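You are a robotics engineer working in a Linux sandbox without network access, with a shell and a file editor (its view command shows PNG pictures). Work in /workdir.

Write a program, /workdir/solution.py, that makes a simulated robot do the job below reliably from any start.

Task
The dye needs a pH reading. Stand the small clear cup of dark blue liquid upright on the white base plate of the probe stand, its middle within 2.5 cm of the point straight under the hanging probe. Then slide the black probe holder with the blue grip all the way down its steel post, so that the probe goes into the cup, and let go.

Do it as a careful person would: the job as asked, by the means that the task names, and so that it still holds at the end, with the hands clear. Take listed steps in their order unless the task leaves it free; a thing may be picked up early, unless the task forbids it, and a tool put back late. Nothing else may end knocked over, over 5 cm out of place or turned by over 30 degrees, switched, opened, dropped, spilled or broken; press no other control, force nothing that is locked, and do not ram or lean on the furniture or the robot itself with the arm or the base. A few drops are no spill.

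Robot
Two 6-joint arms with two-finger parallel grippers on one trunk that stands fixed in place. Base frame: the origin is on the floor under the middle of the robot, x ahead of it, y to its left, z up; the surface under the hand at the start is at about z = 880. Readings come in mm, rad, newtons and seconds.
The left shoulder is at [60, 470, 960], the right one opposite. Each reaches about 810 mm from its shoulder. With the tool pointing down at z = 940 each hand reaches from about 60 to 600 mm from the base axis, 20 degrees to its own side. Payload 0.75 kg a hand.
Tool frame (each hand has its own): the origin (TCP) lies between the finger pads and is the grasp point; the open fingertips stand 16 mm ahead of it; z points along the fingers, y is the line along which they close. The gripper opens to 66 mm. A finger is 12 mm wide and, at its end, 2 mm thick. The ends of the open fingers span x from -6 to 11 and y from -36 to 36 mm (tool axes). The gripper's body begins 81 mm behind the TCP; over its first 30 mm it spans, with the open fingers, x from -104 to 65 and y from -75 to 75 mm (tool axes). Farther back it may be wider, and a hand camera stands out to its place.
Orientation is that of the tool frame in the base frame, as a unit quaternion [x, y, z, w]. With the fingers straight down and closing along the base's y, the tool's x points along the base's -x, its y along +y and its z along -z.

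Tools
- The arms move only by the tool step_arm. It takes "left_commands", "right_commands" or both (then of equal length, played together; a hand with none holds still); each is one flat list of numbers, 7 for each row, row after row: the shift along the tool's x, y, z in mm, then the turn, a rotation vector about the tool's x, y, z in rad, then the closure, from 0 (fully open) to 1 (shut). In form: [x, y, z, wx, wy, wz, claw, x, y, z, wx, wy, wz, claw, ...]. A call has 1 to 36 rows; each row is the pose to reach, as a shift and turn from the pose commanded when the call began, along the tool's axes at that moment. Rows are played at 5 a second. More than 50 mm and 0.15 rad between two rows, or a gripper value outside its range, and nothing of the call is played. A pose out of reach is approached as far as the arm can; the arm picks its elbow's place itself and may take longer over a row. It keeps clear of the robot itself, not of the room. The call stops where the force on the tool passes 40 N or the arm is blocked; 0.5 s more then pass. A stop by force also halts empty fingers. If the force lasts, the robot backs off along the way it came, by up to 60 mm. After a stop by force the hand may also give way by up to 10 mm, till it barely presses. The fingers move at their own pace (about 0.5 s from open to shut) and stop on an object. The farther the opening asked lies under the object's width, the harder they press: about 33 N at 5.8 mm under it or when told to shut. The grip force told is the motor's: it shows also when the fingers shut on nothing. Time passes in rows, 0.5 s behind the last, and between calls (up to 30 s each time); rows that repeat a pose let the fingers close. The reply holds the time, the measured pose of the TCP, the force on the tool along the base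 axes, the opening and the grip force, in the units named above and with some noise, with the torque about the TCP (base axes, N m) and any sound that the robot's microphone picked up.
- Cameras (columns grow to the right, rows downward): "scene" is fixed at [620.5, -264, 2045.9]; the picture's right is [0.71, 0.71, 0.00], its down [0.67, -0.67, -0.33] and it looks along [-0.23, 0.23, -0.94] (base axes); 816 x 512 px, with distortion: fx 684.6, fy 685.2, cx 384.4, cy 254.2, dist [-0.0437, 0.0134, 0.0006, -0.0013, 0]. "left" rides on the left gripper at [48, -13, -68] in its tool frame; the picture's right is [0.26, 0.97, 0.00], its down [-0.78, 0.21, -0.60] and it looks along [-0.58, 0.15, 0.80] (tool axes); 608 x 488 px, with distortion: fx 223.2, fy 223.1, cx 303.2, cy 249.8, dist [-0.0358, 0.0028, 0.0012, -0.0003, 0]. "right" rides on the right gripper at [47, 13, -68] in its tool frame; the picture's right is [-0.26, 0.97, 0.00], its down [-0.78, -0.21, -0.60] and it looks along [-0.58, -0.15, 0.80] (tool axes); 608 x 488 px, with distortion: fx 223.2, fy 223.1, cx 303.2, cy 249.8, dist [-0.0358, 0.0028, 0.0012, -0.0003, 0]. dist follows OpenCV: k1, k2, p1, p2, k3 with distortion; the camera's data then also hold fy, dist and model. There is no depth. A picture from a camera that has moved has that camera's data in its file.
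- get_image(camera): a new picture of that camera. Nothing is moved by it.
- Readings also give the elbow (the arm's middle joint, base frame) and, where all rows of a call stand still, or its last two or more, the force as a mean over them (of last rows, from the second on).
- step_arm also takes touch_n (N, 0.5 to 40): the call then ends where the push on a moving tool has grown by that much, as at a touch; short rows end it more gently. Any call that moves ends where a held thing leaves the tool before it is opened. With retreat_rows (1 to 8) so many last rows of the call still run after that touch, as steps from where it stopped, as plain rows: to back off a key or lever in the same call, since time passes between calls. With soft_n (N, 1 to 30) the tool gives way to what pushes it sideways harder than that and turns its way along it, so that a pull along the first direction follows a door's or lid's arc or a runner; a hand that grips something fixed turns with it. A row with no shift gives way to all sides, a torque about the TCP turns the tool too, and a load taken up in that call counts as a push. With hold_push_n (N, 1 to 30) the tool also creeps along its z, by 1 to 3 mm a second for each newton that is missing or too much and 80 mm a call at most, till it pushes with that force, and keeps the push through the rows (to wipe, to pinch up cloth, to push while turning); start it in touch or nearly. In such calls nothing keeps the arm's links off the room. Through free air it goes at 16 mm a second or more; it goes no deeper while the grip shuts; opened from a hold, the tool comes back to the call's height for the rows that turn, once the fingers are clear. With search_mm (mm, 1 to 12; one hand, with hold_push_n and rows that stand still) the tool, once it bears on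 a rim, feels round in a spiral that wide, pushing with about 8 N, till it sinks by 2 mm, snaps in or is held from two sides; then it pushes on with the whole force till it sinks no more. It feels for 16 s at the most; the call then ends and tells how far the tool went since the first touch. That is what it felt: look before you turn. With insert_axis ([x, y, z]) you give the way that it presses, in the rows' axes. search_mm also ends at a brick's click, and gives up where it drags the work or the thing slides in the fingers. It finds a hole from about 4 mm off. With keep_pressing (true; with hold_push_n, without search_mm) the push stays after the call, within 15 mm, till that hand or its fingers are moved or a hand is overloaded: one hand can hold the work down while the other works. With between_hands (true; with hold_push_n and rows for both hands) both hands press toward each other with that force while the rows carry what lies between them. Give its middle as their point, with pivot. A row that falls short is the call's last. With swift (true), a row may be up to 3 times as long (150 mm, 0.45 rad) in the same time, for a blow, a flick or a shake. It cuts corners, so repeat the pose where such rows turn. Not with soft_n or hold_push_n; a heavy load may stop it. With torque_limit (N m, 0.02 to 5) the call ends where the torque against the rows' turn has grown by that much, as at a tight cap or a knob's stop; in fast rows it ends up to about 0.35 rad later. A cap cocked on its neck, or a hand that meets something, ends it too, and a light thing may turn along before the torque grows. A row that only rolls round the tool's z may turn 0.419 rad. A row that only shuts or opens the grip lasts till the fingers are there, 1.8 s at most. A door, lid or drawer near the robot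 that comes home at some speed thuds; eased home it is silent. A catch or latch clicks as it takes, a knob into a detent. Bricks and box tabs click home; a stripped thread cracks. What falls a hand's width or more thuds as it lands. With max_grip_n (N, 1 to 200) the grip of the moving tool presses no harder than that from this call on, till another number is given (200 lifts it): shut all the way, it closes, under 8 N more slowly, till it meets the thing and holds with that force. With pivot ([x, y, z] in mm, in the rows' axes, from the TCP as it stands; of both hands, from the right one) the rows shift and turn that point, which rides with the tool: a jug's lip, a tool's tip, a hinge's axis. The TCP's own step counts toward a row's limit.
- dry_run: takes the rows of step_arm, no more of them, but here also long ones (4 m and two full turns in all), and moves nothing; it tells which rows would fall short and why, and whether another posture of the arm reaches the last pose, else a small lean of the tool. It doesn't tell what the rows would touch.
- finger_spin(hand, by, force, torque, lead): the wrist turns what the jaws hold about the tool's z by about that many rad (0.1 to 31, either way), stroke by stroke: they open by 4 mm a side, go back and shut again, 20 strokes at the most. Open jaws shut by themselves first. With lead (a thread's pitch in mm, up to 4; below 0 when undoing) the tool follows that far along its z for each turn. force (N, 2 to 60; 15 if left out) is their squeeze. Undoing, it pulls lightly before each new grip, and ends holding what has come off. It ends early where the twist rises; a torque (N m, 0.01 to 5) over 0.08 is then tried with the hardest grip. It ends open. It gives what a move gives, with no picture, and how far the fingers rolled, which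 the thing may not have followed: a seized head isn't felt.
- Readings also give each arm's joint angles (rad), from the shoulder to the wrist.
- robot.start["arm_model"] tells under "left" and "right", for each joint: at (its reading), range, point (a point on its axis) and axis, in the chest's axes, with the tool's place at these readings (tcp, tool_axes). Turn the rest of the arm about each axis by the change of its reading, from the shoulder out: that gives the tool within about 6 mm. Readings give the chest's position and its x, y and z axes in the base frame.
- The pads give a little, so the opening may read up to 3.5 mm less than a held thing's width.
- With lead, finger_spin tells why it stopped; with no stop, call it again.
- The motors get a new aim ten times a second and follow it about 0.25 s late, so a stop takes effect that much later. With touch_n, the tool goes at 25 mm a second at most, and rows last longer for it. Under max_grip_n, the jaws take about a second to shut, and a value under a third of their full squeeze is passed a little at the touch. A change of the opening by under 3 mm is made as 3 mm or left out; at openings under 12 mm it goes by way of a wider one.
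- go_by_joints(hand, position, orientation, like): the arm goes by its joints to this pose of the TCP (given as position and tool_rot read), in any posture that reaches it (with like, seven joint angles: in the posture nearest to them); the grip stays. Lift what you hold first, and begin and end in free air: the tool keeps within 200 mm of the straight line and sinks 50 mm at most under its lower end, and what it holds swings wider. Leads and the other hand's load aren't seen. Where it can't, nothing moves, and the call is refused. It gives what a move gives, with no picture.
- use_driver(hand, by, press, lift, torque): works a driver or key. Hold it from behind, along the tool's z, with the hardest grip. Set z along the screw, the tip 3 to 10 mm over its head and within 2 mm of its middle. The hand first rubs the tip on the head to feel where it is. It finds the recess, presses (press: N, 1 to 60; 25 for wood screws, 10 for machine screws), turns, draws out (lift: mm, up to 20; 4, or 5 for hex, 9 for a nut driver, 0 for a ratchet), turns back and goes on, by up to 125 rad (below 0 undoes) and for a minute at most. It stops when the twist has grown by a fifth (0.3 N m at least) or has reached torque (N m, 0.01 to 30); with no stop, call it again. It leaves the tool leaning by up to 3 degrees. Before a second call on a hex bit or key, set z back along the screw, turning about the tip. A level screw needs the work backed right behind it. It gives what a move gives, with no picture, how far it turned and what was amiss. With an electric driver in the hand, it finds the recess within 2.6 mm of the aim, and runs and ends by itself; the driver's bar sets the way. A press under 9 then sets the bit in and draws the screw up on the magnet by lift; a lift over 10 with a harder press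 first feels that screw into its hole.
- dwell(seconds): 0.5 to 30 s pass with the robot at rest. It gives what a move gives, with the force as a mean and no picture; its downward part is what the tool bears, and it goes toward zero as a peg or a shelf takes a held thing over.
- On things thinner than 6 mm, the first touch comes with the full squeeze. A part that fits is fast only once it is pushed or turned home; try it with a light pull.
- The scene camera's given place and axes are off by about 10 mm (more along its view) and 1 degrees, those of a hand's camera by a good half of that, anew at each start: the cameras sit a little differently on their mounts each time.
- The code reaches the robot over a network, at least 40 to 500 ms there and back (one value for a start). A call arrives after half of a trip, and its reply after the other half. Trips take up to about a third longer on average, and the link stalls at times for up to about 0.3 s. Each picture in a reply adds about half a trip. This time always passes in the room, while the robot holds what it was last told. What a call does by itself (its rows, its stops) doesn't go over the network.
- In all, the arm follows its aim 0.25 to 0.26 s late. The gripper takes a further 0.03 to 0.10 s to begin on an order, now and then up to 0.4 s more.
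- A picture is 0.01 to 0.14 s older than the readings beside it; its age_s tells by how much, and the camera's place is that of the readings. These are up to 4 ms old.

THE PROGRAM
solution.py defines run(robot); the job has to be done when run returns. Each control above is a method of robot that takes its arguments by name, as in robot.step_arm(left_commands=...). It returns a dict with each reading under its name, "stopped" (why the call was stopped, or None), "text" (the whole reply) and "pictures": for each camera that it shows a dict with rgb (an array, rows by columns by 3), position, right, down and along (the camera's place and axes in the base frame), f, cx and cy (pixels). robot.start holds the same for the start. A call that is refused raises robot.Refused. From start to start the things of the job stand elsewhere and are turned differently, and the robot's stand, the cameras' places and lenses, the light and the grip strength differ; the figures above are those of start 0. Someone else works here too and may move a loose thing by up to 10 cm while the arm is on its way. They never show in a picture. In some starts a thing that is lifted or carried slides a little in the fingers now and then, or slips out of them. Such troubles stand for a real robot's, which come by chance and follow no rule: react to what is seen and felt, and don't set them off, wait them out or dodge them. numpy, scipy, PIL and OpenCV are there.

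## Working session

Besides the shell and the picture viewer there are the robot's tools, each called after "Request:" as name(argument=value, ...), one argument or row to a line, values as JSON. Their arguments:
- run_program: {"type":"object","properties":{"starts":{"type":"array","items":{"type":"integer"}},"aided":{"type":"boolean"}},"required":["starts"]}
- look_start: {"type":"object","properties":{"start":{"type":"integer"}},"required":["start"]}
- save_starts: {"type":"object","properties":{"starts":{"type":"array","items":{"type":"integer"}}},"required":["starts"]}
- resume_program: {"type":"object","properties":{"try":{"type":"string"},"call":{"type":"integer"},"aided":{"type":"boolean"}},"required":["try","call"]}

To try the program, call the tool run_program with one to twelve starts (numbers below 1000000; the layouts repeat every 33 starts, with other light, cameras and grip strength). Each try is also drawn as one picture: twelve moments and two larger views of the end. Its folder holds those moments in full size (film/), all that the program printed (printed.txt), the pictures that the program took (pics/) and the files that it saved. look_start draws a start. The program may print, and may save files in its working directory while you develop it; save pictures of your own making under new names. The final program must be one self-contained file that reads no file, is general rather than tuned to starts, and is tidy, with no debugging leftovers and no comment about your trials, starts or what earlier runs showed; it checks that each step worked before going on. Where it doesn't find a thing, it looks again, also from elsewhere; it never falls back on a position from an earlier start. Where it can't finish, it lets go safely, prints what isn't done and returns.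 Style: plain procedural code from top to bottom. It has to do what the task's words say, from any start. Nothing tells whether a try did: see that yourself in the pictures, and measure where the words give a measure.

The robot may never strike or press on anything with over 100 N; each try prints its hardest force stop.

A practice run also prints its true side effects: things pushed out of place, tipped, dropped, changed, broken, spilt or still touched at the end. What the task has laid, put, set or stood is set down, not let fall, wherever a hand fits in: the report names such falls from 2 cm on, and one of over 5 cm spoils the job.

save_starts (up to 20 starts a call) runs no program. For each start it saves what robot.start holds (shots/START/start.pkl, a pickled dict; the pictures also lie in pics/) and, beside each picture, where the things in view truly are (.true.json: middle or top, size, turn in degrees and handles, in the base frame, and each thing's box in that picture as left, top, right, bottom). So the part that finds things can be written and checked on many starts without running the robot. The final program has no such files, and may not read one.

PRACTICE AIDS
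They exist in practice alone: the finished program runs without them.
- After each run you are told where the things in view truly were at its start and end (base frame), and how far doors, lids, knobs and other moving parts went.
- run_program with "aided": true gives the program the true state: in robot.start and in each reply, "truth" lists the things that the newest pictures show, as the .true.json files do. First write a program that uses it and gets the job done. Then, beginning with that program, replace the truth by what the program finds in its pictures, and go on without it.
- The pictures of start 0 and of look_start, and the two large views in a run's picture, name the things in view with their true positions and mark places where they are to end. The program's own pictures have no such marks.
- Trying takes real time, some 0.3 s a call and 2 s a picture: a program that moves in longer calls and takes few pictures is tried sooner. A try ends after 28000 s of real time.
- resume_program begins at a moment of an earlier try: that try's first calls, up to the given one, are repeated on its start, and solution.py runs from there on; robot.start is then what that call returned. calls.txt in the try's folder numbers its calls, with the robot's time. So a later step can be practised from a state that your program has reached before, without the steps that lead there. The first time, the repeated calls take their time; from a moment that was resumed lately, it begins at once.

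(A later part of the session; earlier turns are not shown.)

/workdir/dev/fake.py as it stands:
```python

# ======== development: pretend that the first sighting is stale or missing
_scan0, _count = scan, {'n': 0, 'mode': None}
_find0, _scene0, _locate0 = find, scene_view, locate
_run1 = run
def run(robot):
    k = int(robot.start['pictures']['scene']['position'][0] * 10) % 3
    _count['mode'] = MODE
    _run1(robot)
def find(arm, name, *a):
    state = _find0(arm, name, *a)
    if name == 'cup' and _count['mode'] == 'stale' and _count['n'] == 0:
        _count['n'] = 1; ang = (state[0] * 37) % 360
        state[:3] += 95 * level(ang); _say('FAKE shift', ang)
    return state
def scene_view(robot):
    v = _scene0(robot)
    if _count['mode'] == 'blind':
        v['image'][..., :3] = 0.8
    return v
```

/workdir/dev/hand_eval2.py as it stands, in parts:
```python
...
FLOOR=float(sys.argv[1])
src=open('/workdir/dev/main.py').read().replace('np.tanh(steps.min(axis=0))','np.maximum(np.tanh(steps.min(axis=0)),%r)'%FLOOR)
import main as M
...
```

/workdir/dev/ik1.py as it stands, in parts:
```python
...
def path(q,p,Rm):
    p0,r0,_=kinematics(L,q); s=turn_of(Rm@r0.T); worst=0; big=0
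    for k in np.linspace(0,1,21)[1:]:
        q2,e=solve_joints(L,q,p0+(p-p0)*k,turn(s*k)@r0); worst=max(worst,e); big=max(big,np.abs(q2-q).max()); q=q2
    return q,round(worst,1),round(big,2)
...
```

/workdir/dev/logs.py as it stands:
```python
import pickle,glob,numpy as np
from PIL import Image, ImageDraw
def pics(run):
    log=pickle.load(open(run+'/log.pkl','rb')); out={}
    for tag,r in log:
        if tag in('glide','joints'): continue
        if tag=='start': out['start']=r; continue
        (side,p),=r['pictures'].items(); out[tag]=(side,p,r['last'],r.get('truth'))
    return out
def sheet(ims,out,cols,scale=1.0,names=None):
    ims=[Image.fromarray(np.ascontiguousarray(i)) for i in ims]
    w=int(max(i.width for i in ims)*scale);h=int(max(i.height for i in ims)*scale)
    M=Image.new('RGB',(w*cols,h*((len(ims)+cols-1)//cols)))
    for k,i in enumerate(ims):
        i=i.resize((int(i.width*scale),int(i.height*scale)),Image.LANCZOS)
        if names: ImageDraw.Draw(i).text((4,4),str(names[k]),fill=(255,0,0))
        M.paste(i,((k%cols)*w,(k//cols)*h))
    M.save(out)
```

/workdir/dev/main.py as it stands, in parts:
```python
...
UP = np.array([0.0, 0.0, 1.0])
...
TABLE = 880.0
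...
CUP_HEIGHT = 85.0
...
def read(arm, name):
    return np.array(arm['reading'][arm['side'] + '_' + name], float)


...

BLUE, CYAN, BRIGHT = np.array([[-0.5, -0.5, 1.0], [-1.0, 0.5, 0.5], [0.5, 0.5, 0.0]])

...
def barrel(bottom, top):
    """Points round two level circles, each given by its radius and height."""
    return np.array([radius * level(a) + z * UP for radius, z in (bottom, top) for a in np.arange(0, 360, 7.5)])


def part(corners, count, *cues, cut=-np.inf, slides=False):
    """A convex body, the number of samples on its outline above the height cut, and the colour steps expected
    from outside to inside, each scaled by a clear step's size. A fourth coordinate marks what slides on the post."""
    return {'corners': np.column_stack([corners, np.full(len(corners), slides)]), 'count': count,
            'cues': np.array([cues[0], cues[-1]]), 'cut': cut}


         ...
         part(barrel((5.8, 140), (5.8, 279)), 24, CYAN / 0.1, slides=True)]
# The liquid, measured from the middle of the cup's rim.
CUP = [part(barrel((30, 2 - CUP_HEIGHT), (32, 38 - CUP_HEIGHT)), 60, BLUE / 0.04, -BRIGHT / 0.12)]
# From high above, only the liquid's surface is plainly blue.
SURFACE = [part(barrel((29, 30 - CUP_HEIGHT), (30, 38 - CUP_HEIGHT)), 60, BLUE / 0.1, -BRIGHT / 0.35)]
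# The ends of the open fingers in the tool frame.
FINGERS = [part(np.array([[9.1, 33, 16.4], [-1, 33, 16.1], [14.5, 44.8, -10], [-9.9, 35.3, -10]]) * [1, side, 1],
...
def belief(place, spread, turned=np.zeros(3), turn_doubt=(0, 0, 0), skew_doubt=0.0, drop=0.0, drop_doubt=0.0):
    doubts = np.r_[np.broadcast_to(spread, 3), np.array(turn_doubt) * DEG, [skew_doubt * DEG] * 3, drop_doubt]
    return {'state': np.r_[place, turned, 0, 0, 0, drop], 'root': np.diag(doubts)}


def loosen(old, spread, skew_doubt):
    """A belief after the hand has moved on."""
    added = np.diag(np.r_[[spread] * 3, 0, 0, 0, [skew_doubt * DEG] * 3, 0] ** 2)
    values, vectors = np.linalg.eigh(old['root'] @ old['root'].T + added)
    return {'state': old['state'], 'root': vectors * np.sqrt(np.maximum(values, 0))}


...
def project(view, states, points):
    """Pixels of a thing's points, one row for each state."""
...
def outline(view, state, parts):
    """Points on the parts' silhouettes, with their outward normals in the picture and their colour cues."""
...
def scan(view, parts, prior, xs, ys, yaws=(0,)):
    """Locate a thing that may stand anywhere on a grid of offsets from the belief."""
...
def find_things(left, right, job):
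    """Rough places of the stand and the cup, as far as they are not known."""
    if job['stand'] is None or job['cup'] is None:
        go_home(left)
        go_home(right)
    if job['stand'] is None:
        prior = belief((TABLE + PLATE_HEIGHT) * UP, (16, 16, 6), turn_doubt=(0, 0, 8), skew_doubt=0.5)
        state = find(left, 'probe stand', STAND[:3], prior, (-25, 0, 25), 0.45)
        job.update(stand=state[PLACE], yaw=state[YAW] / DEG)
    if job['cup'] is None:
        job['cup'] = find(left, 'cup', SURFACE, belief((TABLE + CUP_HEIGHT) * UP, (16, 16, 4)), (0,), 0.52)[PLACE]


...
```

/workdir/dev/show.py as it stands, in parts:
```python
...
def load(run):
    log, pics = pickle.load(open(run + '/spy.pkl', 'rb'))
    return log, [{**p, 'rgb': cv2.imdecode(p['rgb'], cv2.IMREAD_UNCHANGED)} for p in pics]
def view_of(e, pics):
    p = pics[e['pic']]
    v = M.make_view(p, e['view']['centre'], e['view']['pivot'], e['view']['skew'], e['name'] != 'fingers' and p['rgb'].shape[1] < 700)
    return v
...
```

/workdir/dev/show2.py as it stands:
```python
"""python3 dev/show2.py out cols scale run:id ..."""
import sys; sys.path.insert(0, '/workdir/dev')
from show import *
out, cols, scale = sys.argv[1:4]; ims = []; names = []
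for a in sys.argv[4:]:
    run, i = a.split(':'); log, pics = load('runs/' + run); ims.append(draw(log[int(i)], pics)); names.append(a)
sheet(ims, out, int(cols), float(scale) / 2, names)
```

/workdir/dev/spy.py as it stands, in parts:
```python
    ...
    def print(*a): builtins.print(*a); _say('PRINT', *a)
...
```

```bash
cd /workdir && for n in 4 1 22; do echo == $n; grep -v fingers runs/025_start$n/spy.txt | grep -v TRUE | sed -E 's/ +/ /g; s/turn \[[^]]*\] //' | cut -c1-150 | head -$([ $n = 22 ] && echo 52 || echo 20); done; grep -n -B3 -A3 force runs/025_start4/spy.txt | sed -E 's/ +/ /g' | cut -c1-220
```

```text
== 4
find_things
go_home
go_home
 locate stand [424. 353.6 892. ] d [424. 353.6 -0. ] skew [0. 0. 0.] drop 0.0 score 0.00 seen 0.89 match 0.00 #0
 glide t 10.6 l [ 299.2 331.5 1201.2] err [-0.8 1.5 1.2] 0.3 F [ 0. 1. -8.] w 65.9 
 locate stand [512.2 86.9 892. ] d [512.2 86.9 -0. ] skew [ 0. -0. 0.] drop 0.0 score 0.00 seen 1.00 match 0.00 #1
 locate stand [568.5 108. 892.2] d [568.5 108. 0.2] skew [-2.1 -0.2 -2. ] drop 0.0 score 0.48 seen 0.48 match 0.99 #3
 locate cup [654.1 -88.8 965. ] d [654.1 -88.8 -0. ] skew [0. 0. 0.] score -0.00 seen 1.00 match -0.00 #4
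 glide t 33.3 l [ 300.1 331.4 1196.2] err [ 0.1 1.4 -3.8] 1.2 F [ 1. -1. 7.] w 65.9 
 locate cup [698. 397.7 965. ] d [698. 397.7 -0. ] skew [0. 0. 0.] score -0.00 seen 1.00 match -0.00 #5
 locate cup [ 462.6 -230. 962.8] d [ 462.6 -230. -2.2] skew [-5.4 -2.4 1.2] score 0.60 seen 1.00 match 0.60 #6
bring_cup_nearer
go_home
 glide t 40.3 l [ 299.5 468. 1158.3] err [-0.9 -2.6 1. ] 0.8 F [-10. -0. -13.] w 65.9 
take_cup
 glide t 42.6 r [ 390.9 -248.3 1144.9] err [-1. 1.5 1.2] 0.4 F [-9. -8. -9.] w 65.9 
 locate cup [ 421. -196.8 959.5] d [-41.6 33.2 -3.3] skew [ 0.2 -0.5 0.2] score 0.79 seen 1.00 match 0.79 #8
PRINT Trouble: the cup is not where it was seen.
recover
back_off
== 1
find_things
go_home
go_home
 locate stand [421. 130.3 892. ] d [421. 130.3 -0. ] skew [ 0. -0. -0.] drop 0.0 score 0.00 seen 1.00 match 0.00 #0
 glide t 10.7 l [ 297.2 331.4 1201.8] err [-2.8 1.4 1.8] 0.1 F [ 2. 0. -6.] w 66.0 
 locate stand [650.4 0.5 892. ] d [650.4 0.5 0. ] skew [ 0. -0. -0.] drop 0.0 score 0.00 seen 0.70 match 0.00 #1
 locate stand [570.9 166.7 897.8] d [570.9 166.7 5.8] skew [ 2.4 2.6 -1.7] drop 0.0 score 0.64 seen 0.78 match 0.82 #3
 locate cup [ 691.8 -354.4 965. ] d [ 691.8 -354.4 0. ] skew [0. 0. 0.] score 0.00 seen 0.00 match 0.00 #4
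 glide t 33.9 l [ 298.5 332. 1198.2] err [-1.5 2. -1.8] 0.7 F [-1. -0. 5.] w 66.0 
 locate cup [ 738.8 -140.7 965. ] d [ 738.8 -140.7 0. ] skew [0. 0. 0.] score 0.00 seen 0.00 match 0.00 #5
 locate cup [516.9 4.1 960.6] d [516.9 4.1 -4.4] skew [-7.9 -4.3 -1. ] score 0.55 seen 1.00 match 0.55 #6
go_home
inspect_plate
 glide t 41.7 l [ 439.5 140.7 1066.3] err [ 3.6 -0.8 3.5] 0.5 F [-9. 12. -3.] w 66.0 
 locate stand [559.2 157.5 898.7] d [-11.6 -9.2 0.9] skew [4.2 1.5 0.8] drop -0.7 score 0.82 seen 0.92 match 0.89 #7
 locate cup [561.5 226.6 984.5] d [ 2.3 69.1 0.7] skew [4.2 1.5 0.8] score 0.06 seen 0.80 match 0.07 #8
bring_cup_under_probe
take_cup
 glide t 45.1 l [ 394.3 85.9 1100.5] err [-1.6 -1. 6.3] 1.0 F [ 1. -2. -7.] w 66.0 
 locate cup [452.6 145.7 959.4] d [-64.2 141.6 -1.2] skew [ 4.4 -0.6 0.9] score 0.02 seen 0.18 match 0.09 #9
== 22
find_things
go_home
go_home
 locate stand [469. 315.3 892. ] d [469. 315.3 0. ] skew [-0. 0. 0.] drop 0.0 score 0.00 seen 1.00 match 0.00 #0
 glide t 10.7 l [ 297.8 330.9 1200.8] err [-2.2 0.9 0.8] 0.2 F [ 1. 0. -7.] w 66.0 
 locate stand [ 644.3 -269.9 892. ] d [ 644.3 -269.9 -0. ] skew [-0. -0. 0.] drop 0.0 score 0.00 seen 0.95 match 0.00 #1
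 locate stand [626.5 169.2 894.9] d [626.5 169.2 2.9] skew [-1.3 -0.4 -4.6] drop 0.0 score 0.85 seen 1.00 match 0.85 #3
 locate cup [ 287.6 -309.8 965. ] d [ 287.6 -309.8 0. ] skew [0. 0. 0.] score 0.00 seen 0.00 match 0.00 #4
 glide t 34.0 l [ 298.7 331.5 1196.2] err [-1.3 1.5 -3.8] 0.9 F [ 1. -0. 6.] w 66.0 
 locate cup [694. 2.9 965. ] d [694. 2.9 -0. ] skew [0. 0. 0.] score -0.00 seen 1.00 match -0.00 #5
 locate cup [577.2 312.4 967.8] d [577.2 312.4 2.8] skew [-1. 4.3 -1.5] score 0.50 seen 1.00 match 0.50 #6
 glide t 41.2 l [ 300.4 132.7 1204.5] err [0.4 2.7 4.5] 0.8 F [ -7. 13. -15.] w 66.0 
 locate cup [ 334.5 -272.7 965. ] d [ 334.5 -272.7 0. ] skew [0. 0. 0.] score 0.00 seen 0.00 match 0.00 #7
 locate cup [561.9 11.6 963.1] d [561.9 11.6 -1.9] skew [-0.3 -3.3 1.2] score 0.37 seen 1.00 match 0.37 #8
 glide t 48.6 l [ 300.5 326.6 1197.9] err [ 0.5 -3.4 -2.1] 0.4 F [ 8. -8. 9.] w 66.0 
 locate cup [ 514.3 -357.9 965. ] d [ 514.3 -357.9 0. ] skew [0. 0. 0.] score 0.00 seen 0.00 match 0.00 #9
 locate cup [546.9 494. 971. ] d [546.9 494. 6. ] skew [-8.5 5.9 -3.2] score 0.56 seen 1.00 match 0.56 #10
go_home
inspect_plate
 glide t 56.2 l [ 491.1 142.5 1063. ] err [-0.4 -2. 3.1] 0.4 F [-12. 11. -4.] w 66.0 
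 locate stand [615.3 163.6 892.6] d [-11.2 -5.7 -2.3] skew [ 0.5 1. -1.7] drop 0.1 score 0.81 seen 0.91 match 0.89 #11
 locate cup [614.8 159.8 977.6] d [-0.4 -3.8 -0. ] skew [ 0.5 1. -1.7] score -0.09 seen 1.00 match -0.09 #12
bring_cup_under_probe
take_cup
 glide t 60.8 l [ 404.9 455. 1104.4] err [-0.2 -1.8 -0.2] 0.9 F [10. -6. 7.] w 66.0 
 locate cup [648.9 574.1 965.8] d [102.1 80.2 -5.2] skew [-0. 0.2 -1.9] score 0.62 seen 1.00 match 0.62 #13
PRINT Trouble: the cup is not where it was seen.
recover
back_off
recover
back_off
find_things
go_home
inspect_plate
 glide t 66.0 l [ 481.8 135.3 1060. ] err [ 1.6 -3.6 2.4] 0.6 F [-11. 12. -5.] w 66.0 
 locate stand [615.4 162.9 893.3] d [ 0.1 -0.7 0.7] skew [ 0.7 1.2 -1.7] drop 0.3 score 0.79 seen 0.91 match 0.87 #14
 locate cup [616.5 228.7 979. ] d [ 1.1 65.8 0.7] skew [ 0.7 1.2 -1.7] score -0.02 seen 0.73 match -0.03 #15
bring_cup_under_probe
take_cup
 glide t 71.1 l [ 509.5 519.3 1101.5] err [-3.4 -0.2 2.1] 0.3 F [-13. -1. -6.] w 66.0 
 locate cup [641.8 569.9 962.2] d [-7.1 -4.3 -3.6] skew [ 0.2 0.8 -1.6] score 0.22 seen 0.63 match 0.34 #16
PRINT Trouble: the cup is not where it was seen.
recover
back_off
recover
back_off
find_things
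go_home
 glide t 76.3 l [ 303.1 470.2 1153.8] err [ 2.5 -0.2 -3.9] 0.4 F [ 0. 1. -9.] w 66.0 
go_home
 locate cup [ 606.4 -404.5 965. ] d [ 606.4 -404.5 0. ] skew [0. 0. 0.] score 0.00 seen 0.00 match 0.00 #17
 glide t 80.1 l [ 298.5 331.9 1202.4] err [-1.5 1.9 2.4] 0.2 F [ 1. 0. -8.] w 66.0 
257- locate stand [566.6 107.1 896.2] d [-0.4 2.5 0.1] turn [ 0. 0. -3.1] skew [-0.9 1.1 -1.6] drop 0.2 score 0.51 seen 0.57 match 0.89 #51
258- glide t 270.3 l [ 601.2 44.4 1186.2] err [-1.2 -1.7 -0.8] 0.4 F [-18. 18. -6.] w 65.5 
259- fingers (0,) 14.7 13.1 [ 602.1 43.9 1186.3] 
260: glide t 275.4 l [ 601.8 44. 1169.8] err [-0.3 0.1 -1.5] 0.7 F [-7. 9. 1.] w 14.7 stopped in row 3 (left hand): the force on the tool passed its limit at 40 N (the readings are from after the stop); the commanded pos
261- glide t 276.4 l [ 601.6 44.1 1171.5] err [-0.5 0.2 0.2] 0.3 F [-11. 18. -2.] w 14.7 
262- glide t 278.7 l [ 600.8 43.4 1147.2] err [-1.3 -0.5 10.9] 1.1 F [ 15. -11. 7.] w 14.7 
263- glide t 281.3 l [ 600.6 42.7 1104.8] err [-1.5 -1.2 3.5] 0.7 F [ 8. -7. 6.] w 14.7 
```

```bash
cd /workdir && python3 dev/show2.py dev/v1.png 3 1.0 025_start22:6 025_start22:8 025_start22:10 025_start22:13 025_start1:6 025_start4:6
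```

```text
(no output)
```

View /workdir/dev/v1.png

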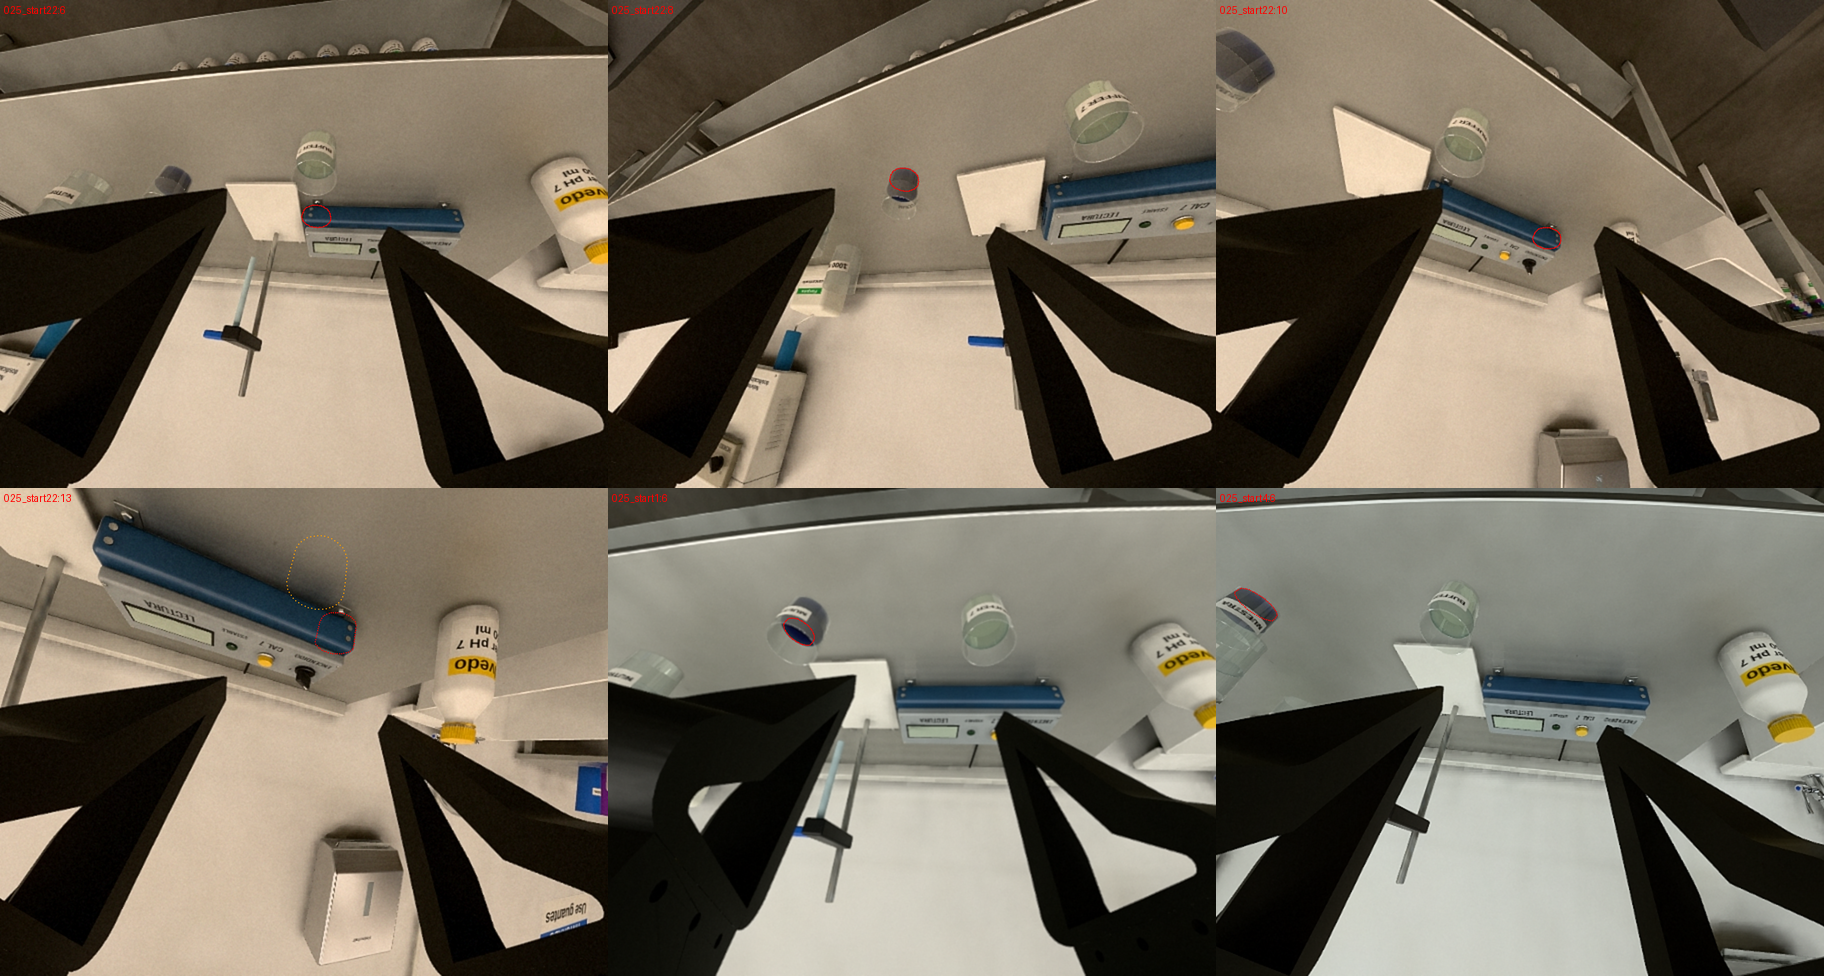

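```bash
cd /workdir && cat > dev/t9.py <<'E'
import sys, os, glob, pickle, numpy as np, cv2
sys.path.insert(0,'/workdir/dev')
import main as M
from show import load, view_of
np.set_printoptions(precision=3,suppress=True,linewidth=200)
R0=pickle.load(open('dev/hand_eval.pkl','rb'))
def steps(v,st):
    p,n,c=M.outline(v,st,M.CUP); px=M.project(v,st,p)
    i,o=(cv2.remap(v['image'],(px+s*3*n).astype(np.float32),None,cv2.INTER_LINEAR)[0] for s in (-1,1))
    d=(i-o)[:,:3]; ok=(d@M.BLUE>0.015)&(d@M.BRIGHT<-0.04)&(i[:,3]*o[:,3]>.99)
    return np.median(d[ok],0)
for d in sorted({r[0] for r in R0})[::2]:
    log,pics=load('runs/'+d); i=[r[1] for r in R0 if r[0]==d and r[2]=='look1'][0]
    s=steps(view_of(log[i],pics),log[i]['state']); print(d,s,'r-g %.3f b-g %.3f'%(s[0]-s[1],s[2]-s[1]))
log,pics=load('runs/025_start22')
for i in (6,10,13):
    s=steps(view_of(log[i],pics),log[i]['state']); print('meter',s,'r-g %.3f b-g %.3f'%(s[0]-s[1],s[2]-s[1]))
E
python3 dev/t9.py
```

```text
018_start0 [-0.314 -0.303 -0.235] r-g -0.011 b-g 0.068
018_start2 [-0.276 -0.276 -0.199] r-g 0.000 b-g 0.077
018_start26 [-0.336 -0.343 -0.304] r-g 0.007 b-g 0.039
018_start4 [-0.56  -0.556 -0.421] r-g -0.004 b-g 0.135
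019_start34 [-0.368 -0.348 -0.255] r-g -0.021 b-g 0.092
019_start39 [-0.375 -0.364 -0.257] r-g -0.011 b-g 0.107
019_start41 [-0.296 -0.291 -0.217] r-g -0.005 b-g 0.074
019_start44 [-0.301 -0.292 -0.218] r-g -0.008 b-g 0.075
019_start46 [-0.319 -0.302 -0.207] r-g -0.016 b-g 0.095
019_start48 [-0.312 -0.301 -0.238] r-g -0.011 b-g 0.064
020_start50 [-0.312 -0.292 -0.204] r-g -0.021 b-g 0.088
020_start52 [-0.312 -0.294 -0.216] r-g -0.018 b-g 0.079
020_start54 [-0.299 -0.286 -0.207] r-g -0.013 b-g 0.078
020_start57 [-0.339 -0.333 -0.295] r-g -0.006 b-g 0.038
020_start60 [-0.376 -0.363 -0.277] r-g -0.013 b-g 0.086
020_start63 [-0.332 -0.315 -0.219] r-g -0.017 b-g 0.096
meter [-0.654 -0.524 -0.371] r-g -0.129 b-g 0.154
meter [-0.531 -0.402 -0.268] r-g -0.129 b-g 0.134
meter [-0.445 -0.341 -0.217] r-g -0.104 b-g 0.124
```

```bash
cd /workdir && python3 - <<'E'
s=open('dev/shape_eval.py').read()
a=s.index("V={"); b=s.index("R0=")
s=s[:a]+"""VI=np.array([1.2,-2.2,1.0])
V={'30V':[M.part(M.barrel((29,30-H),(30,38-H)),60,VI/0.08,-M.BRIGHT/0.35)],
   'barrelV':[M.part(M.barrel((30,2-H),(32,38-H)),60,VI/0.035,-M.BRIGHT/0.12)],
   'barrelV2':[M.part(M.barrel((30,2-H),(32,38-H)),60,np.array([0.8,-1.8,1])/0.04,-M.BRIGHT/0.12)]}
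"""+s[b:]
open('dev/shape_eval.py','w').write(s)
E
time timeout 570 python3 dev/shape_eval.py
```

```text
30V true [0.59 0.62 0.62 0.64 0.65 0.65] 0.98 false [0.41 0.42 0.42 0.42 0.43] margin [0.24 0.27 0.28 0.3 ]
barrelV true [0.43 0.58 0.61 0.62 0.63 0.63] 0.82 false [0.36 0.37 0.38 0.38 0.41] margin [0.18 0.27 0.29 0.32]
barrelV2 true [0.45 0.58 0.61 0.61 0.62 0.63] 0.83 false [0.36 0.37 0.37 0.37 0.38] margin [0.13 0.2  0.28 0.29]
real	6m1.022s
user	11m9.970s
sys	0m1.462s
```

```bash
cd /workdir && sed -e "s/^src=.*/src=open('\/workdir\/dev\/main.py').read().replace('60, BLUE \/ 0.04, -BRIGHT','60, np.array([%r,-1-%r,1]) \/ 0.035, -BRIGHT'%(FLOOR,FLOOR))/" dev/hand_eval2.py > dev/hand_eval3.py && for f in 1.2 0.8; do echo violet $f; python3 dev/hand_eval3.py $f; done
```

```text
violet 1.2
look1 49 true [0.71 0.72 0.72 0.73 0.73 0.74] moved [ 7.98  8.96 10.14] false []
look2 49 true [0.63 0.68 0.68 0.69 0.71 0.72] moved [1.36 1.43 1.81] false [0.07 0.1  0.11 0.15 0.18 0.6 ]
look3 49 true [0.65 0.67 0.69 0.69 0.7  0.7 ] moved [0.88 1.   1.16] false [0.14 0.14 0.15 0.16 0.16 0.2 ]
look4 49 true [0.24 0.32 0.37 0.4  0.48 0.49] moved [0.65 0.67 0.74] false [0.03 0.03 0.03 0.06 0.06 0.07]
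held 158 true [0.28 0.35 0.4  0.46 0.46 0.48] moved [2.14 2.27 4.35] false []
plate 32 true [0.69 0.72 0.72 0.72 0.72 0.73] moved [0.69 0.72 0.75] false []
probe 32 true [0.48 0.62 0.63 0.66 0.68 0.68] moved [0.28 0.28 0.53] false []
empty 38 true [-0.07 -0.07 -0.07 -0.06 -0.06 -0.04] moved [67.06 67.17 67.9 ] false []
violet 0.8
look1 49 true [0.73 0.73 0.73 0.74 0.74 0.74] moved [8.29 9.26 9.71] false []
look2 49 true [0.64 0.69 0.72 0.73 0.73 0.74] moved [1.02 1.09 1.12] false [0.09 0.12 0.12 0.14 0.19 0.58]
look3 49 true [0.68 0.7  0.7  0.7  0.7  0.74] moved [0.62 0.77 0.88] false [0.12 0.16 0.16 0.17 0.17 0.18]
look4 49 true [0.39 0.45 0.56 0.58 0.58 0.59] moved [0.38 0.4  0.47] false [0.05 0.05 0.05 0.05 0.07 0.07]
held 158 true [0.37 0.37 0.43 0.43 0.49 0.5 ] moved [1.14 2.28 4.05] false []
plate 32 true [0.69 0.72 0.74 0.74 0.74 0.74] moved [0.48 0.52 0.54] false []
probe 32 true [0.57 0.62 0.66 0.66 0.71 0.71] moved [0.21 0.22 0.46] false []
empty 38 true [-0.03 -0.02 -0.02 -0.01 -0.01 -0.01] moved [65.26 65.45 68.31] false []
```

```bash
cd /workdir && python3 - <<'E'
s=open('dev/main.py').read()
def rep(a,b):
    global s
    assert s.count(a)==1,a
    s=s.replace(a,b)
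rep("""# From high above, only the liquid's surface is plainly blue.
SURFACE = [part(barrel((29, 30 - CUP_HEIGHT), (30, 38 - CUP_HEIGHT)), 60, BLUE / 0.1, -BRIGHT / 0.35)]
""","")
rep("'cup', SURFACE, belief((TABLE + CUP_HEIGHT) * UP, (16, 16, 4)), (0,), 0.52)","'cup', CUP, belief((TABLE + CUP_HEIGHT) * UP, (16, 16, 4)), (0,), 0.42)")
rep("BLUE, CYAN, BRIGHT = np.array([[-0.5, -0.5, 1.0], [-1.0, 0.5, 0.5], [0.5, 0.5, 0.0]])","VIOLET, BLUE, CYAN, BRIGHT = np.array([[0.8, -1.8, 1.0], [-0.5, -0.5, 1.0], [-1.0, 0.5, 0.5], [0.5, 0.5, 0.0]])")
rep("# The liquid, measured from the middle of the cup's rim.","# The liquid, measured from the middle of the cup's rim. Its blue is more violet than that of the meter's case.")
rep("60, BLUE / 0.04, -BRIGHT / 0.12)","60, VIOLET / 0.035, -BRIGHT / 0.12)")
open('dev/main.py','w').write(s)
E
cat > dev/t10.py <<'E'
import sys, os, re, numpy as np
os.environ['OMP_NUM_THREADS']='1'
sys.path.insert(0,'/workdir/dev')
import main as M
from show import load, view_of
TR={4:(426,-195),1:(408,133),22:(531,-19)}
for n,ids in ((4,[3,6]),(1,[3,6]),(22,[6,8,10,13])):
    log,pics=load('runs/025_start%d'%n)
    for i in ids:
        v=view_of(log[i],pics); out=[]
        for doubt in (3,1.5):
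            pr=M.loosen(M.belief(965*M.UP,(16,16,4)),6,doubt)
            f=M.scan(v,M.CUP,pr,range(290,760,45),range(-450,500,45))
            out.append('%.2f %s skew %s'%(f['score'],(f['state'][:2]-TR[n]).round(),(f['state'][6:9]/M.DEG).round(1)))
        print(n,i,out)
E
python3 dev/t10.py
```

```text
4 3 ['0.65 [ 1. 19.] skew [-0.6  0.2  0.2]', '0.66 [13. 25.] skew [-0.1 -0.6  1.1]']
4 6 ['0.69 [ 4. 21.] skew [-0.4  0.   0.5]', '0.69 [-4. 22.] skew [-0.3  0.2 -0.3]']
1 3 ['0.78 [22.  0.] skew [3.  1.2 0.6]', '0.78 [29. -9.] skew [1.5 0.3 0.5]']
1 6 ['0.77 [31. -6.] skew [1.9 0.2 0.9]', '0.76 [25. -7.] skew [1.7 0.7 0.3]']
22 6 ['0.62 [55. 25.] skew [-0.6 -1.7  1.1]', '0.63 [30. 17.] skew [-1.  0. -1.]']
22 8 ['0.91 [ 9. 20.] skew [-0.   1.4 -0.7]', '0.91 [21. 18.] skew [-0.3  0.1 -0.3]']
22 10 ['0.63 [89. 43.] skew [ 0.3 -1.1  4.8]', '0.62 [43. 23.] skew [ 0.   0.8 -0.1]']
22 13 ['0.31 [122. 569.] skew [-2.9 -1.4 -3.3]', '0.31 [119. 591.] skew [-0.5 -0.7 -0.6]']
```

```bash
cd /workdir && (cat dev/main.py dev/spy.py; echo "MODE='blind'"; cat dev/fake.py) > solution.py; python3 -c "import solution"
```

```text
(no output)
```

Request:
run_program(
  starts=[22,11],
  aided=true,
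)

```text
start 22: the program ran to its end; ended at 213 s after 144 calls; force stops 0; side effects: none; picture: runs/026_start22/film.png
truly, at the start (base frame, mm): sample cup middle [531.0, -19.0, 923.0], turned 105.0 degrees; pH meter stand top [616.0, 170.0, 892.0], turned -90.0 degrees; pH electrode arm middle [664.0, 165.0, 1174.0], slid to 0.0 (shut 0.0, open 122.0); buffer cup middle [466.0, 298.0, 923.0], turned -90.0 degrees; buffer bottle cap middle [516.0, 710.0, 1043.0], turned -90.0 degrees; flower food jug middle [546.0, -270.0, 950.0], turned -90.0 degrees; buffer bottle middle [516.0, 710.0, 964.0], turned -90.0 degrees; pH meter calibrate button middle [692.0, 479.0, 959.0], slid to -0.0 (shut 0.0, open 4.0); pH meter power switch middle [692.0, 551.0, 963.0], turned to 0.0 degrees (shut 0.0, open 90.0)
truly, at the end (base frame, mm): sample cup middle [614.0, 173.0, 935.0], turned 138.0 degrees; pH meter stand top [616.0, 170.0, 892.0], turned -90.0 degrees; pH electrode arm middle [664.0, 165.0, 1052.0], slid to 122.0 (shut 0.0, open 122.0); buffer cup middle [466.0, 298.0, 923.0], turned -90.0 degrees; flower food jug middle [546.0, -270.0, 950.0], turned -90.0 degrees
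truly, parts that move: pH electrode arm slides from 0 (shut) to 122 (open) mm: 0 at the start, 0 to 122 on the way, 122 at the end; pH meter calibrate button slides from 0 (shut) to 4 (open) mm: -0 at the start, -0 to -0 on the way, -0 at the end; pH meter power switch turns from 0 (shut) to 90 (open) degrees: 0 at the start, 0 to 0 on the way, 0 at the end
Trouble: the cup is not where it was seen.
Trouble: the cup has slid in the fingers.
Done: the cup stands under the probe and the holder is all the way down.

start 11: the program ran to its end; ended at 303 s after 205 calls; force stops 0; side effects: none; picture: runs/026_start11/film.png
truly, at the start (base frame, mm): sample cup middle [533.0, -70.0, 923.0], turned 51.0 degrees; pH meter stand top [566.0, 220.0, 892.0], turned -90.0 degrees; pH electrode arm middle [614.0, 215.0, 1174.0], slid to 0.0 (shut 0.0, open 122.0); buffer cup middle [508.0, 420.0, 923.0], turned -90.0 degrees; buffer bottle cap middle [466.0, 760.0, 1043.0], turned -90.0 degrees; flower food jug middle [496.0, -220.0, 950.0], turned -90.0 degrees; buffer bottle middle [466.0, 760.0, 964.0], turned -90.0 degrees; pH meter calibrate button middle [642.0, 529.0, 959.0], slid to -0.0 (shut 0.0, open 4.0); pH meter power switch middle [642.0, 601.0, 963.0], turned to 0.0 degrees (shut 0.0, open 90.0)
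truly, at the end (base frame, mm): sample cup middle [567.0, 210.0, 935.0], turned 109.0 degrees; pH meter stand top [566.0, 220.0, 892.0], turned -90.0 degrees; pH electrode arm middle [614.0, 215.0, 1052.0], slid to 122.0 (shut 0.0, open 122.0); buffer cup middle [508.0, 420.0, 923.0], turned -90.0 degrees; flower food jug middle [496.0, -220.0, 950.0], turned -90.0 degrees
truly, parts that move: pH electrode arm slides from 0 (shut) to 122 (open) mm: 0 at the start, 0 to 122 on the way, 122 at the end; pH meter calibrate button slides from 0 (shut) to 4 (open) mm: -0 at the start, -0 to -0 on the way, -0 at the end; pH meter power switch turns from 0 (shut) to 90 (open) degrees: 0 at the start, 0 to 0 on the way, 0 at the end
Trouble: the cup has slid in the fingers.
Trouble: the cup has slid in the fingers.
Done: the cup stands under the probe and the holder is all the way down.
```

```bash
cd /workdir && (cat dev/main.py dev/spy.py; echo "MODE='stale'"; cat dev/fake.py) > solution.py; python3 -c "import solution"
```

```text
(no output)
```

Request:
run_program(
  starts=[1,23,27,9,18],
  aided=true,
)

```text
start 1: the program ran to its end; ended at 117 s after 79 calls; force stops 0; side effects: none; picture: runs/027_start1/film.png
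truly, at the start (base frame, mm): sample cup middle [408.0, 133.0, 923.0], turned -83.0 degrees; pH meter stand top [566.0, 170.0, 892.0], turned -90.0 degrees; pH electrode arm middle [614.0, 165.0, 1174.0], slid to 0.0 (shut 0.0, open 122.0); buffer cup middle [416.0, 413.0, 923.0], turned -90.0 degrees; buffer bottle cap middle [466.0, 710.0, 1043.0], turned -90.0 degrees; flower food jug middle [496.0, -270.0, 950.0], turned -90.0 degrees; buffer bottle middle [466.0, 710.0, 964.0], turned -90.0 degrees; pH meter calibrate button middle [642.0, 479.0, 959.0], slid to -0.0 (shut 0.0, open 4.0); pH meter power switch middle [642.0, 551.0, 963.0], turned to 0.0 degrees (shut 0.0, open 90.0)
truly, at the end (base frame, mm): sample cup middle [569.0, 171.0, 935.0], turned -61.0 degrees; pH meter stand top [566.0, 170.0, 892.0], turned -90.0 degrees; pH electrode arm middle [614.0, 165.0, 1052.0], slid to 122.0 (shut 0.0, open 122.0); flower food jug middle [496.0, -270.0, 950.0], turned -90.0 degrees; buffer cup middle [416.0, 413.0, 923.0], turned -90.0 degrees
truly, parts that move: pH electrode arm slides from 0 (shut) to 122 (open) mm: 0 at the start, 0 to 122 on the way, 122 at the end; pH meter calibrate button slides from 0 (shut) to 4 (open) mm: -0 at the start, -0 to -0 on the way, -0 at the end; pH meter power switch turns from 0 (shut) to 90 (open) degrees: 0 at the start, 0 to 0 on the way, 0 at the end
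Trouble: the cup is not where it was seen.
Done: the cup stands under the probe and the holder is all the way down.

start 23: the program ran to its end; ended at 172 s after 118 calls; force stops 0; side effects: none; picture: runs/027_start23/film.png
truly, at the start (base frame, mm): sample cup middle [591.0, -204.0, 923.0], turned 84.0 degrees; pH meter stand top [566.0, 120.0, 892.0], turned -90.0 degrees; pH electrode arm middle [614.0, 115.0, 1174.0], slid to 0.0 (shut 0.0, open 122.0); buffer bottle middle [466.0, 660.0, 964.0], turned -90.0 degrees; flower food jug middle [496.0, -320.0, 950.0], turned -90.0 degrees; buffer cup middle [416.0, 220.0, 923.0], turned -90.0 degrees; pH meter power switch middle [642.0, 501.0, 963.0], turned to 0.0 degrees (shut 0.0, open 90.0); pH meter calibrate button middle [642.0, 429.0, 959.0], slid to -0.0 (shut 0.0, open 4.0)
truly, at the end (base frame, mm): sample cup middle [569.0, 117.0, 935.0], turned 140.0 degrees; pH meter stand top [566.0, 120.0, 892.0], turned -90.0 degrees; pH electrode arm middle [614.0, 115.0, 1052.0], slid to 122.0 (shut 0.0, open 122.0); buffer cup middle [416.0, 220.0, 923.0], turned -90.0 degrees; flower food jug middle [496.0, -320.0, 950.0], turned -90.0 degrees; pH meter calibrate button middle [642.0, 429.0, 959.0], slid to -0.0 (shut 0.0, open 4.0)
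truly, parts that move: pH electrode arm slides from 0 (shut) to 122 (open) mm: 0 at the start, 0 to 122 on the way, 122 at the end; pH meter power switch turns from 0 (shut) to 90 (open) degrees: 0 at the start, 0 to 0 on the way, 0 at the end; pH meter calibrate button slides from 0 (shut) to 4 (open) mm: -0 at the start, -0 to -0 on the way, -0 at the end
Trouble: the cup is not where it was seen.
Done: the cup stands under the probe and the holder is all the way down.

start 27: the program ran to its end; ended at 169 s after 116 calls; force stops 0; side effects: none; picture: runs/027_start27/film.png
truly, at the start (base frame, mm): sample cup middle [475.0, -167.0, 923.0], turned 37.0 degrees; pH meter stand top [566.0, 120.0, 892.0], turned -90.0 degrees; pH electrode arm middle [614.0, 115.0, 1174.0], slid to 0.0 (shut 0.0, open 122.0); buffer bottle cap middle [466.0, 660.0, 1043.0], turned -90.0 degrees; buffer bottle middle [466.0, 660.0, 964.0], turned -90.0 degrees; flower food jug middle [496.0, -320.0, 950.0], turned -90.0 degrees; buffer cup middle [416.0, 229.0, 923.0], turned -90.0 degrees; pH meter power switch middle [642.0, 501.0, 963.0], turned to 0.0 degrees (shut 0.0, open 90.0); pH meter calibrate button middle [642.0, 429.0, 959.0], slid to -0.0 (shut 0.0, open 4.0)
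truly, at the end (base frame, mm): sample cup middle [560.0, 119.0, 935.0], turned 73.0 degrees; pH meter stand top [566.0, 120.0, 892.0], turned -90.0 degrees; pH electrode arm middle [614.0, 115.0, 1052.0], slid to 122.0 (shut 0.0, open 122.0); buffer cup middle [416.0, 229.0, 923.0], turned -90.0 degrees; flower food jug middle [496.0, -320.0, 950.0], turned -90.0 degrees
truly, parts that move: pH electrode arm slides from 0 (shut) to 122 (open) mm: 0 at the start, 0 to 122 on the way, 122 at the end; pH meter power switch turns from 0 (shut) to 90 (open) degrees: 0 at the start, 0 to 0 on the way, 0 at the end; pH meter calibrate button slides from 0 (shut) to 4 (open) mm: -0 at the start, -0 to -0 on the way, -0 at the end
Trouble: the cup is not where it was seen.
Done: the cup stands under the probe and the holder is all the way down.

start 9: the program ran to its end; ended at 116 s after 79 calls; force stops 0; side effects: none; picture: runs/027_start9/film.png
truly, at the start (base frame, mm): sample cup middle [515.0, 45.0, 923.0], turned 93.0 degrees; pH meter stand top [566.0, 220.0, 892.0], turned -90.0 degrees; pH electrode arm middle [614.0, 215.0, 1174.0], slid to 0.0 (shut 0.0, open 122.0); buffer cup middle [532.0, 420.0, 923.0], turned -90.0 degrees; buffer bottle cap middle [466.0, 760.0, 1043.0], turned -90.0 degrees; flower food jug middle [496.0, -220.0, 950.0], turned -90.0 degrees; buffer bottle middle [466.0, 760.0, 964.0], turned -90.0 degrees; pH meter calibrate button middle [642.0, 529.0, 959.0], slid to -0.0 (shut 0.0, open 4.0); pH meter power switch middle [642.0, 601.0, 963.0], turned to 0.0 degrees (shut 0.0, open 90.0)
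truly, at the end (base frame, mm): sample cup middle [565.0, 224.0, 935.0], turned 109.0 degrees; pH meter stand top [566.0, 220.0, 892.0], turned -90.0 degrees; pH electrode arm middle [614.0, 215.0, 1052.0], slid to 122.0 (shut 0.0, open 122.0); buffer cup middle [532.0, 420.0, 923.0], turned -90.0 degrees; flower food jug middle [496.0, -220.0, 950.0], turned -90.0 degrees
truly, parts that move: pH electrode arm slides from 0 (shut) to 122 (open) mm: 0 at the start, 0 to 122 on the way, 122 at the end; pH meter calibrate button slides from 0 (shut) to 4 (open) mm: -0 at the start, -0 to -0 on the way, -0 at the end; pH meter power switch turns from 0 (shut) to 90 (open) degrees: 0 at the start, 0 to 0 on the way, 0 at the end
Trouble: the cup is not where it was seen.
Done: the cup stands under the probe and the holder is all the way down.

start 18: the program ran to its end; ended at 114 s after 82 calls; force stops 0; side effects: none; picture: runs/027_start18/film.png
truly, at the start (base frame, mm): sample cup middle [436.0, 131.0, 923.0], turned -130.0 degrees; pH meter stand top [566.0, 170.0, 892.0], turned -90.0 degrees; pH electrode arm middle [614.0, 165.0, 1174.0], slid to 0.0 (shut 0.0, open 122.0); buffer cup middle [355.0, 370.0, 923.0], turned -90.0 degrees; buffer bottle cap middle [466.0, 710.0, 1043.0], turned -90.0 degrees; flower food jug middle [496.0, -270.0, 950.0], turned -90.0 degrees; buffer bottle middle [466.0, 710.0, 964.0], turned -90.0 degrees; pH meter calibrate button middle [642.0, 479.0, 959.0], slid to -0.0 (shut 0.0, open 4.0); pH meter power switch middle [642.0, 551.0, 963.0], turned to 0.0 degrees (shut 0.0, open 90.0)
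truly, at the end (base frame, mm): sample cup middle [566.0, 165.0, 935.0], turned -115.0 degrees; pH meter stand top [566.0, 170.0, 892.0], turned -90.0 degrees; pH electrode arm middle [614.0, 165.0, 1052.0], slid to 122.0 (shut 0.0, open 122.0); buffer cup middle [355.0, 370.0, 923.0], turned -90.0 degrees; flower food jug middle [496.0, -270.0, 950.0], turned -90.0 degrees
truly, parts that move: pH electrode arm slides from 0 (shut) to 122 (open) mm: 0 at the start, 0 to 122 on the way, 122 at the end; pH meter calibrate button slides from 0 (shut) to 4 (open) mm: -0 at the start, -0 to -0 on the way, -0 at the end; pH meter power switch turns from 0 (shut) to 90 (open) degrees: 0 at the start, 0 to 0 on the way, 0 at the end
Trouble: the cup is not where it was seen.
Done: the cup stands under the probe and the holder is all the way down.
```

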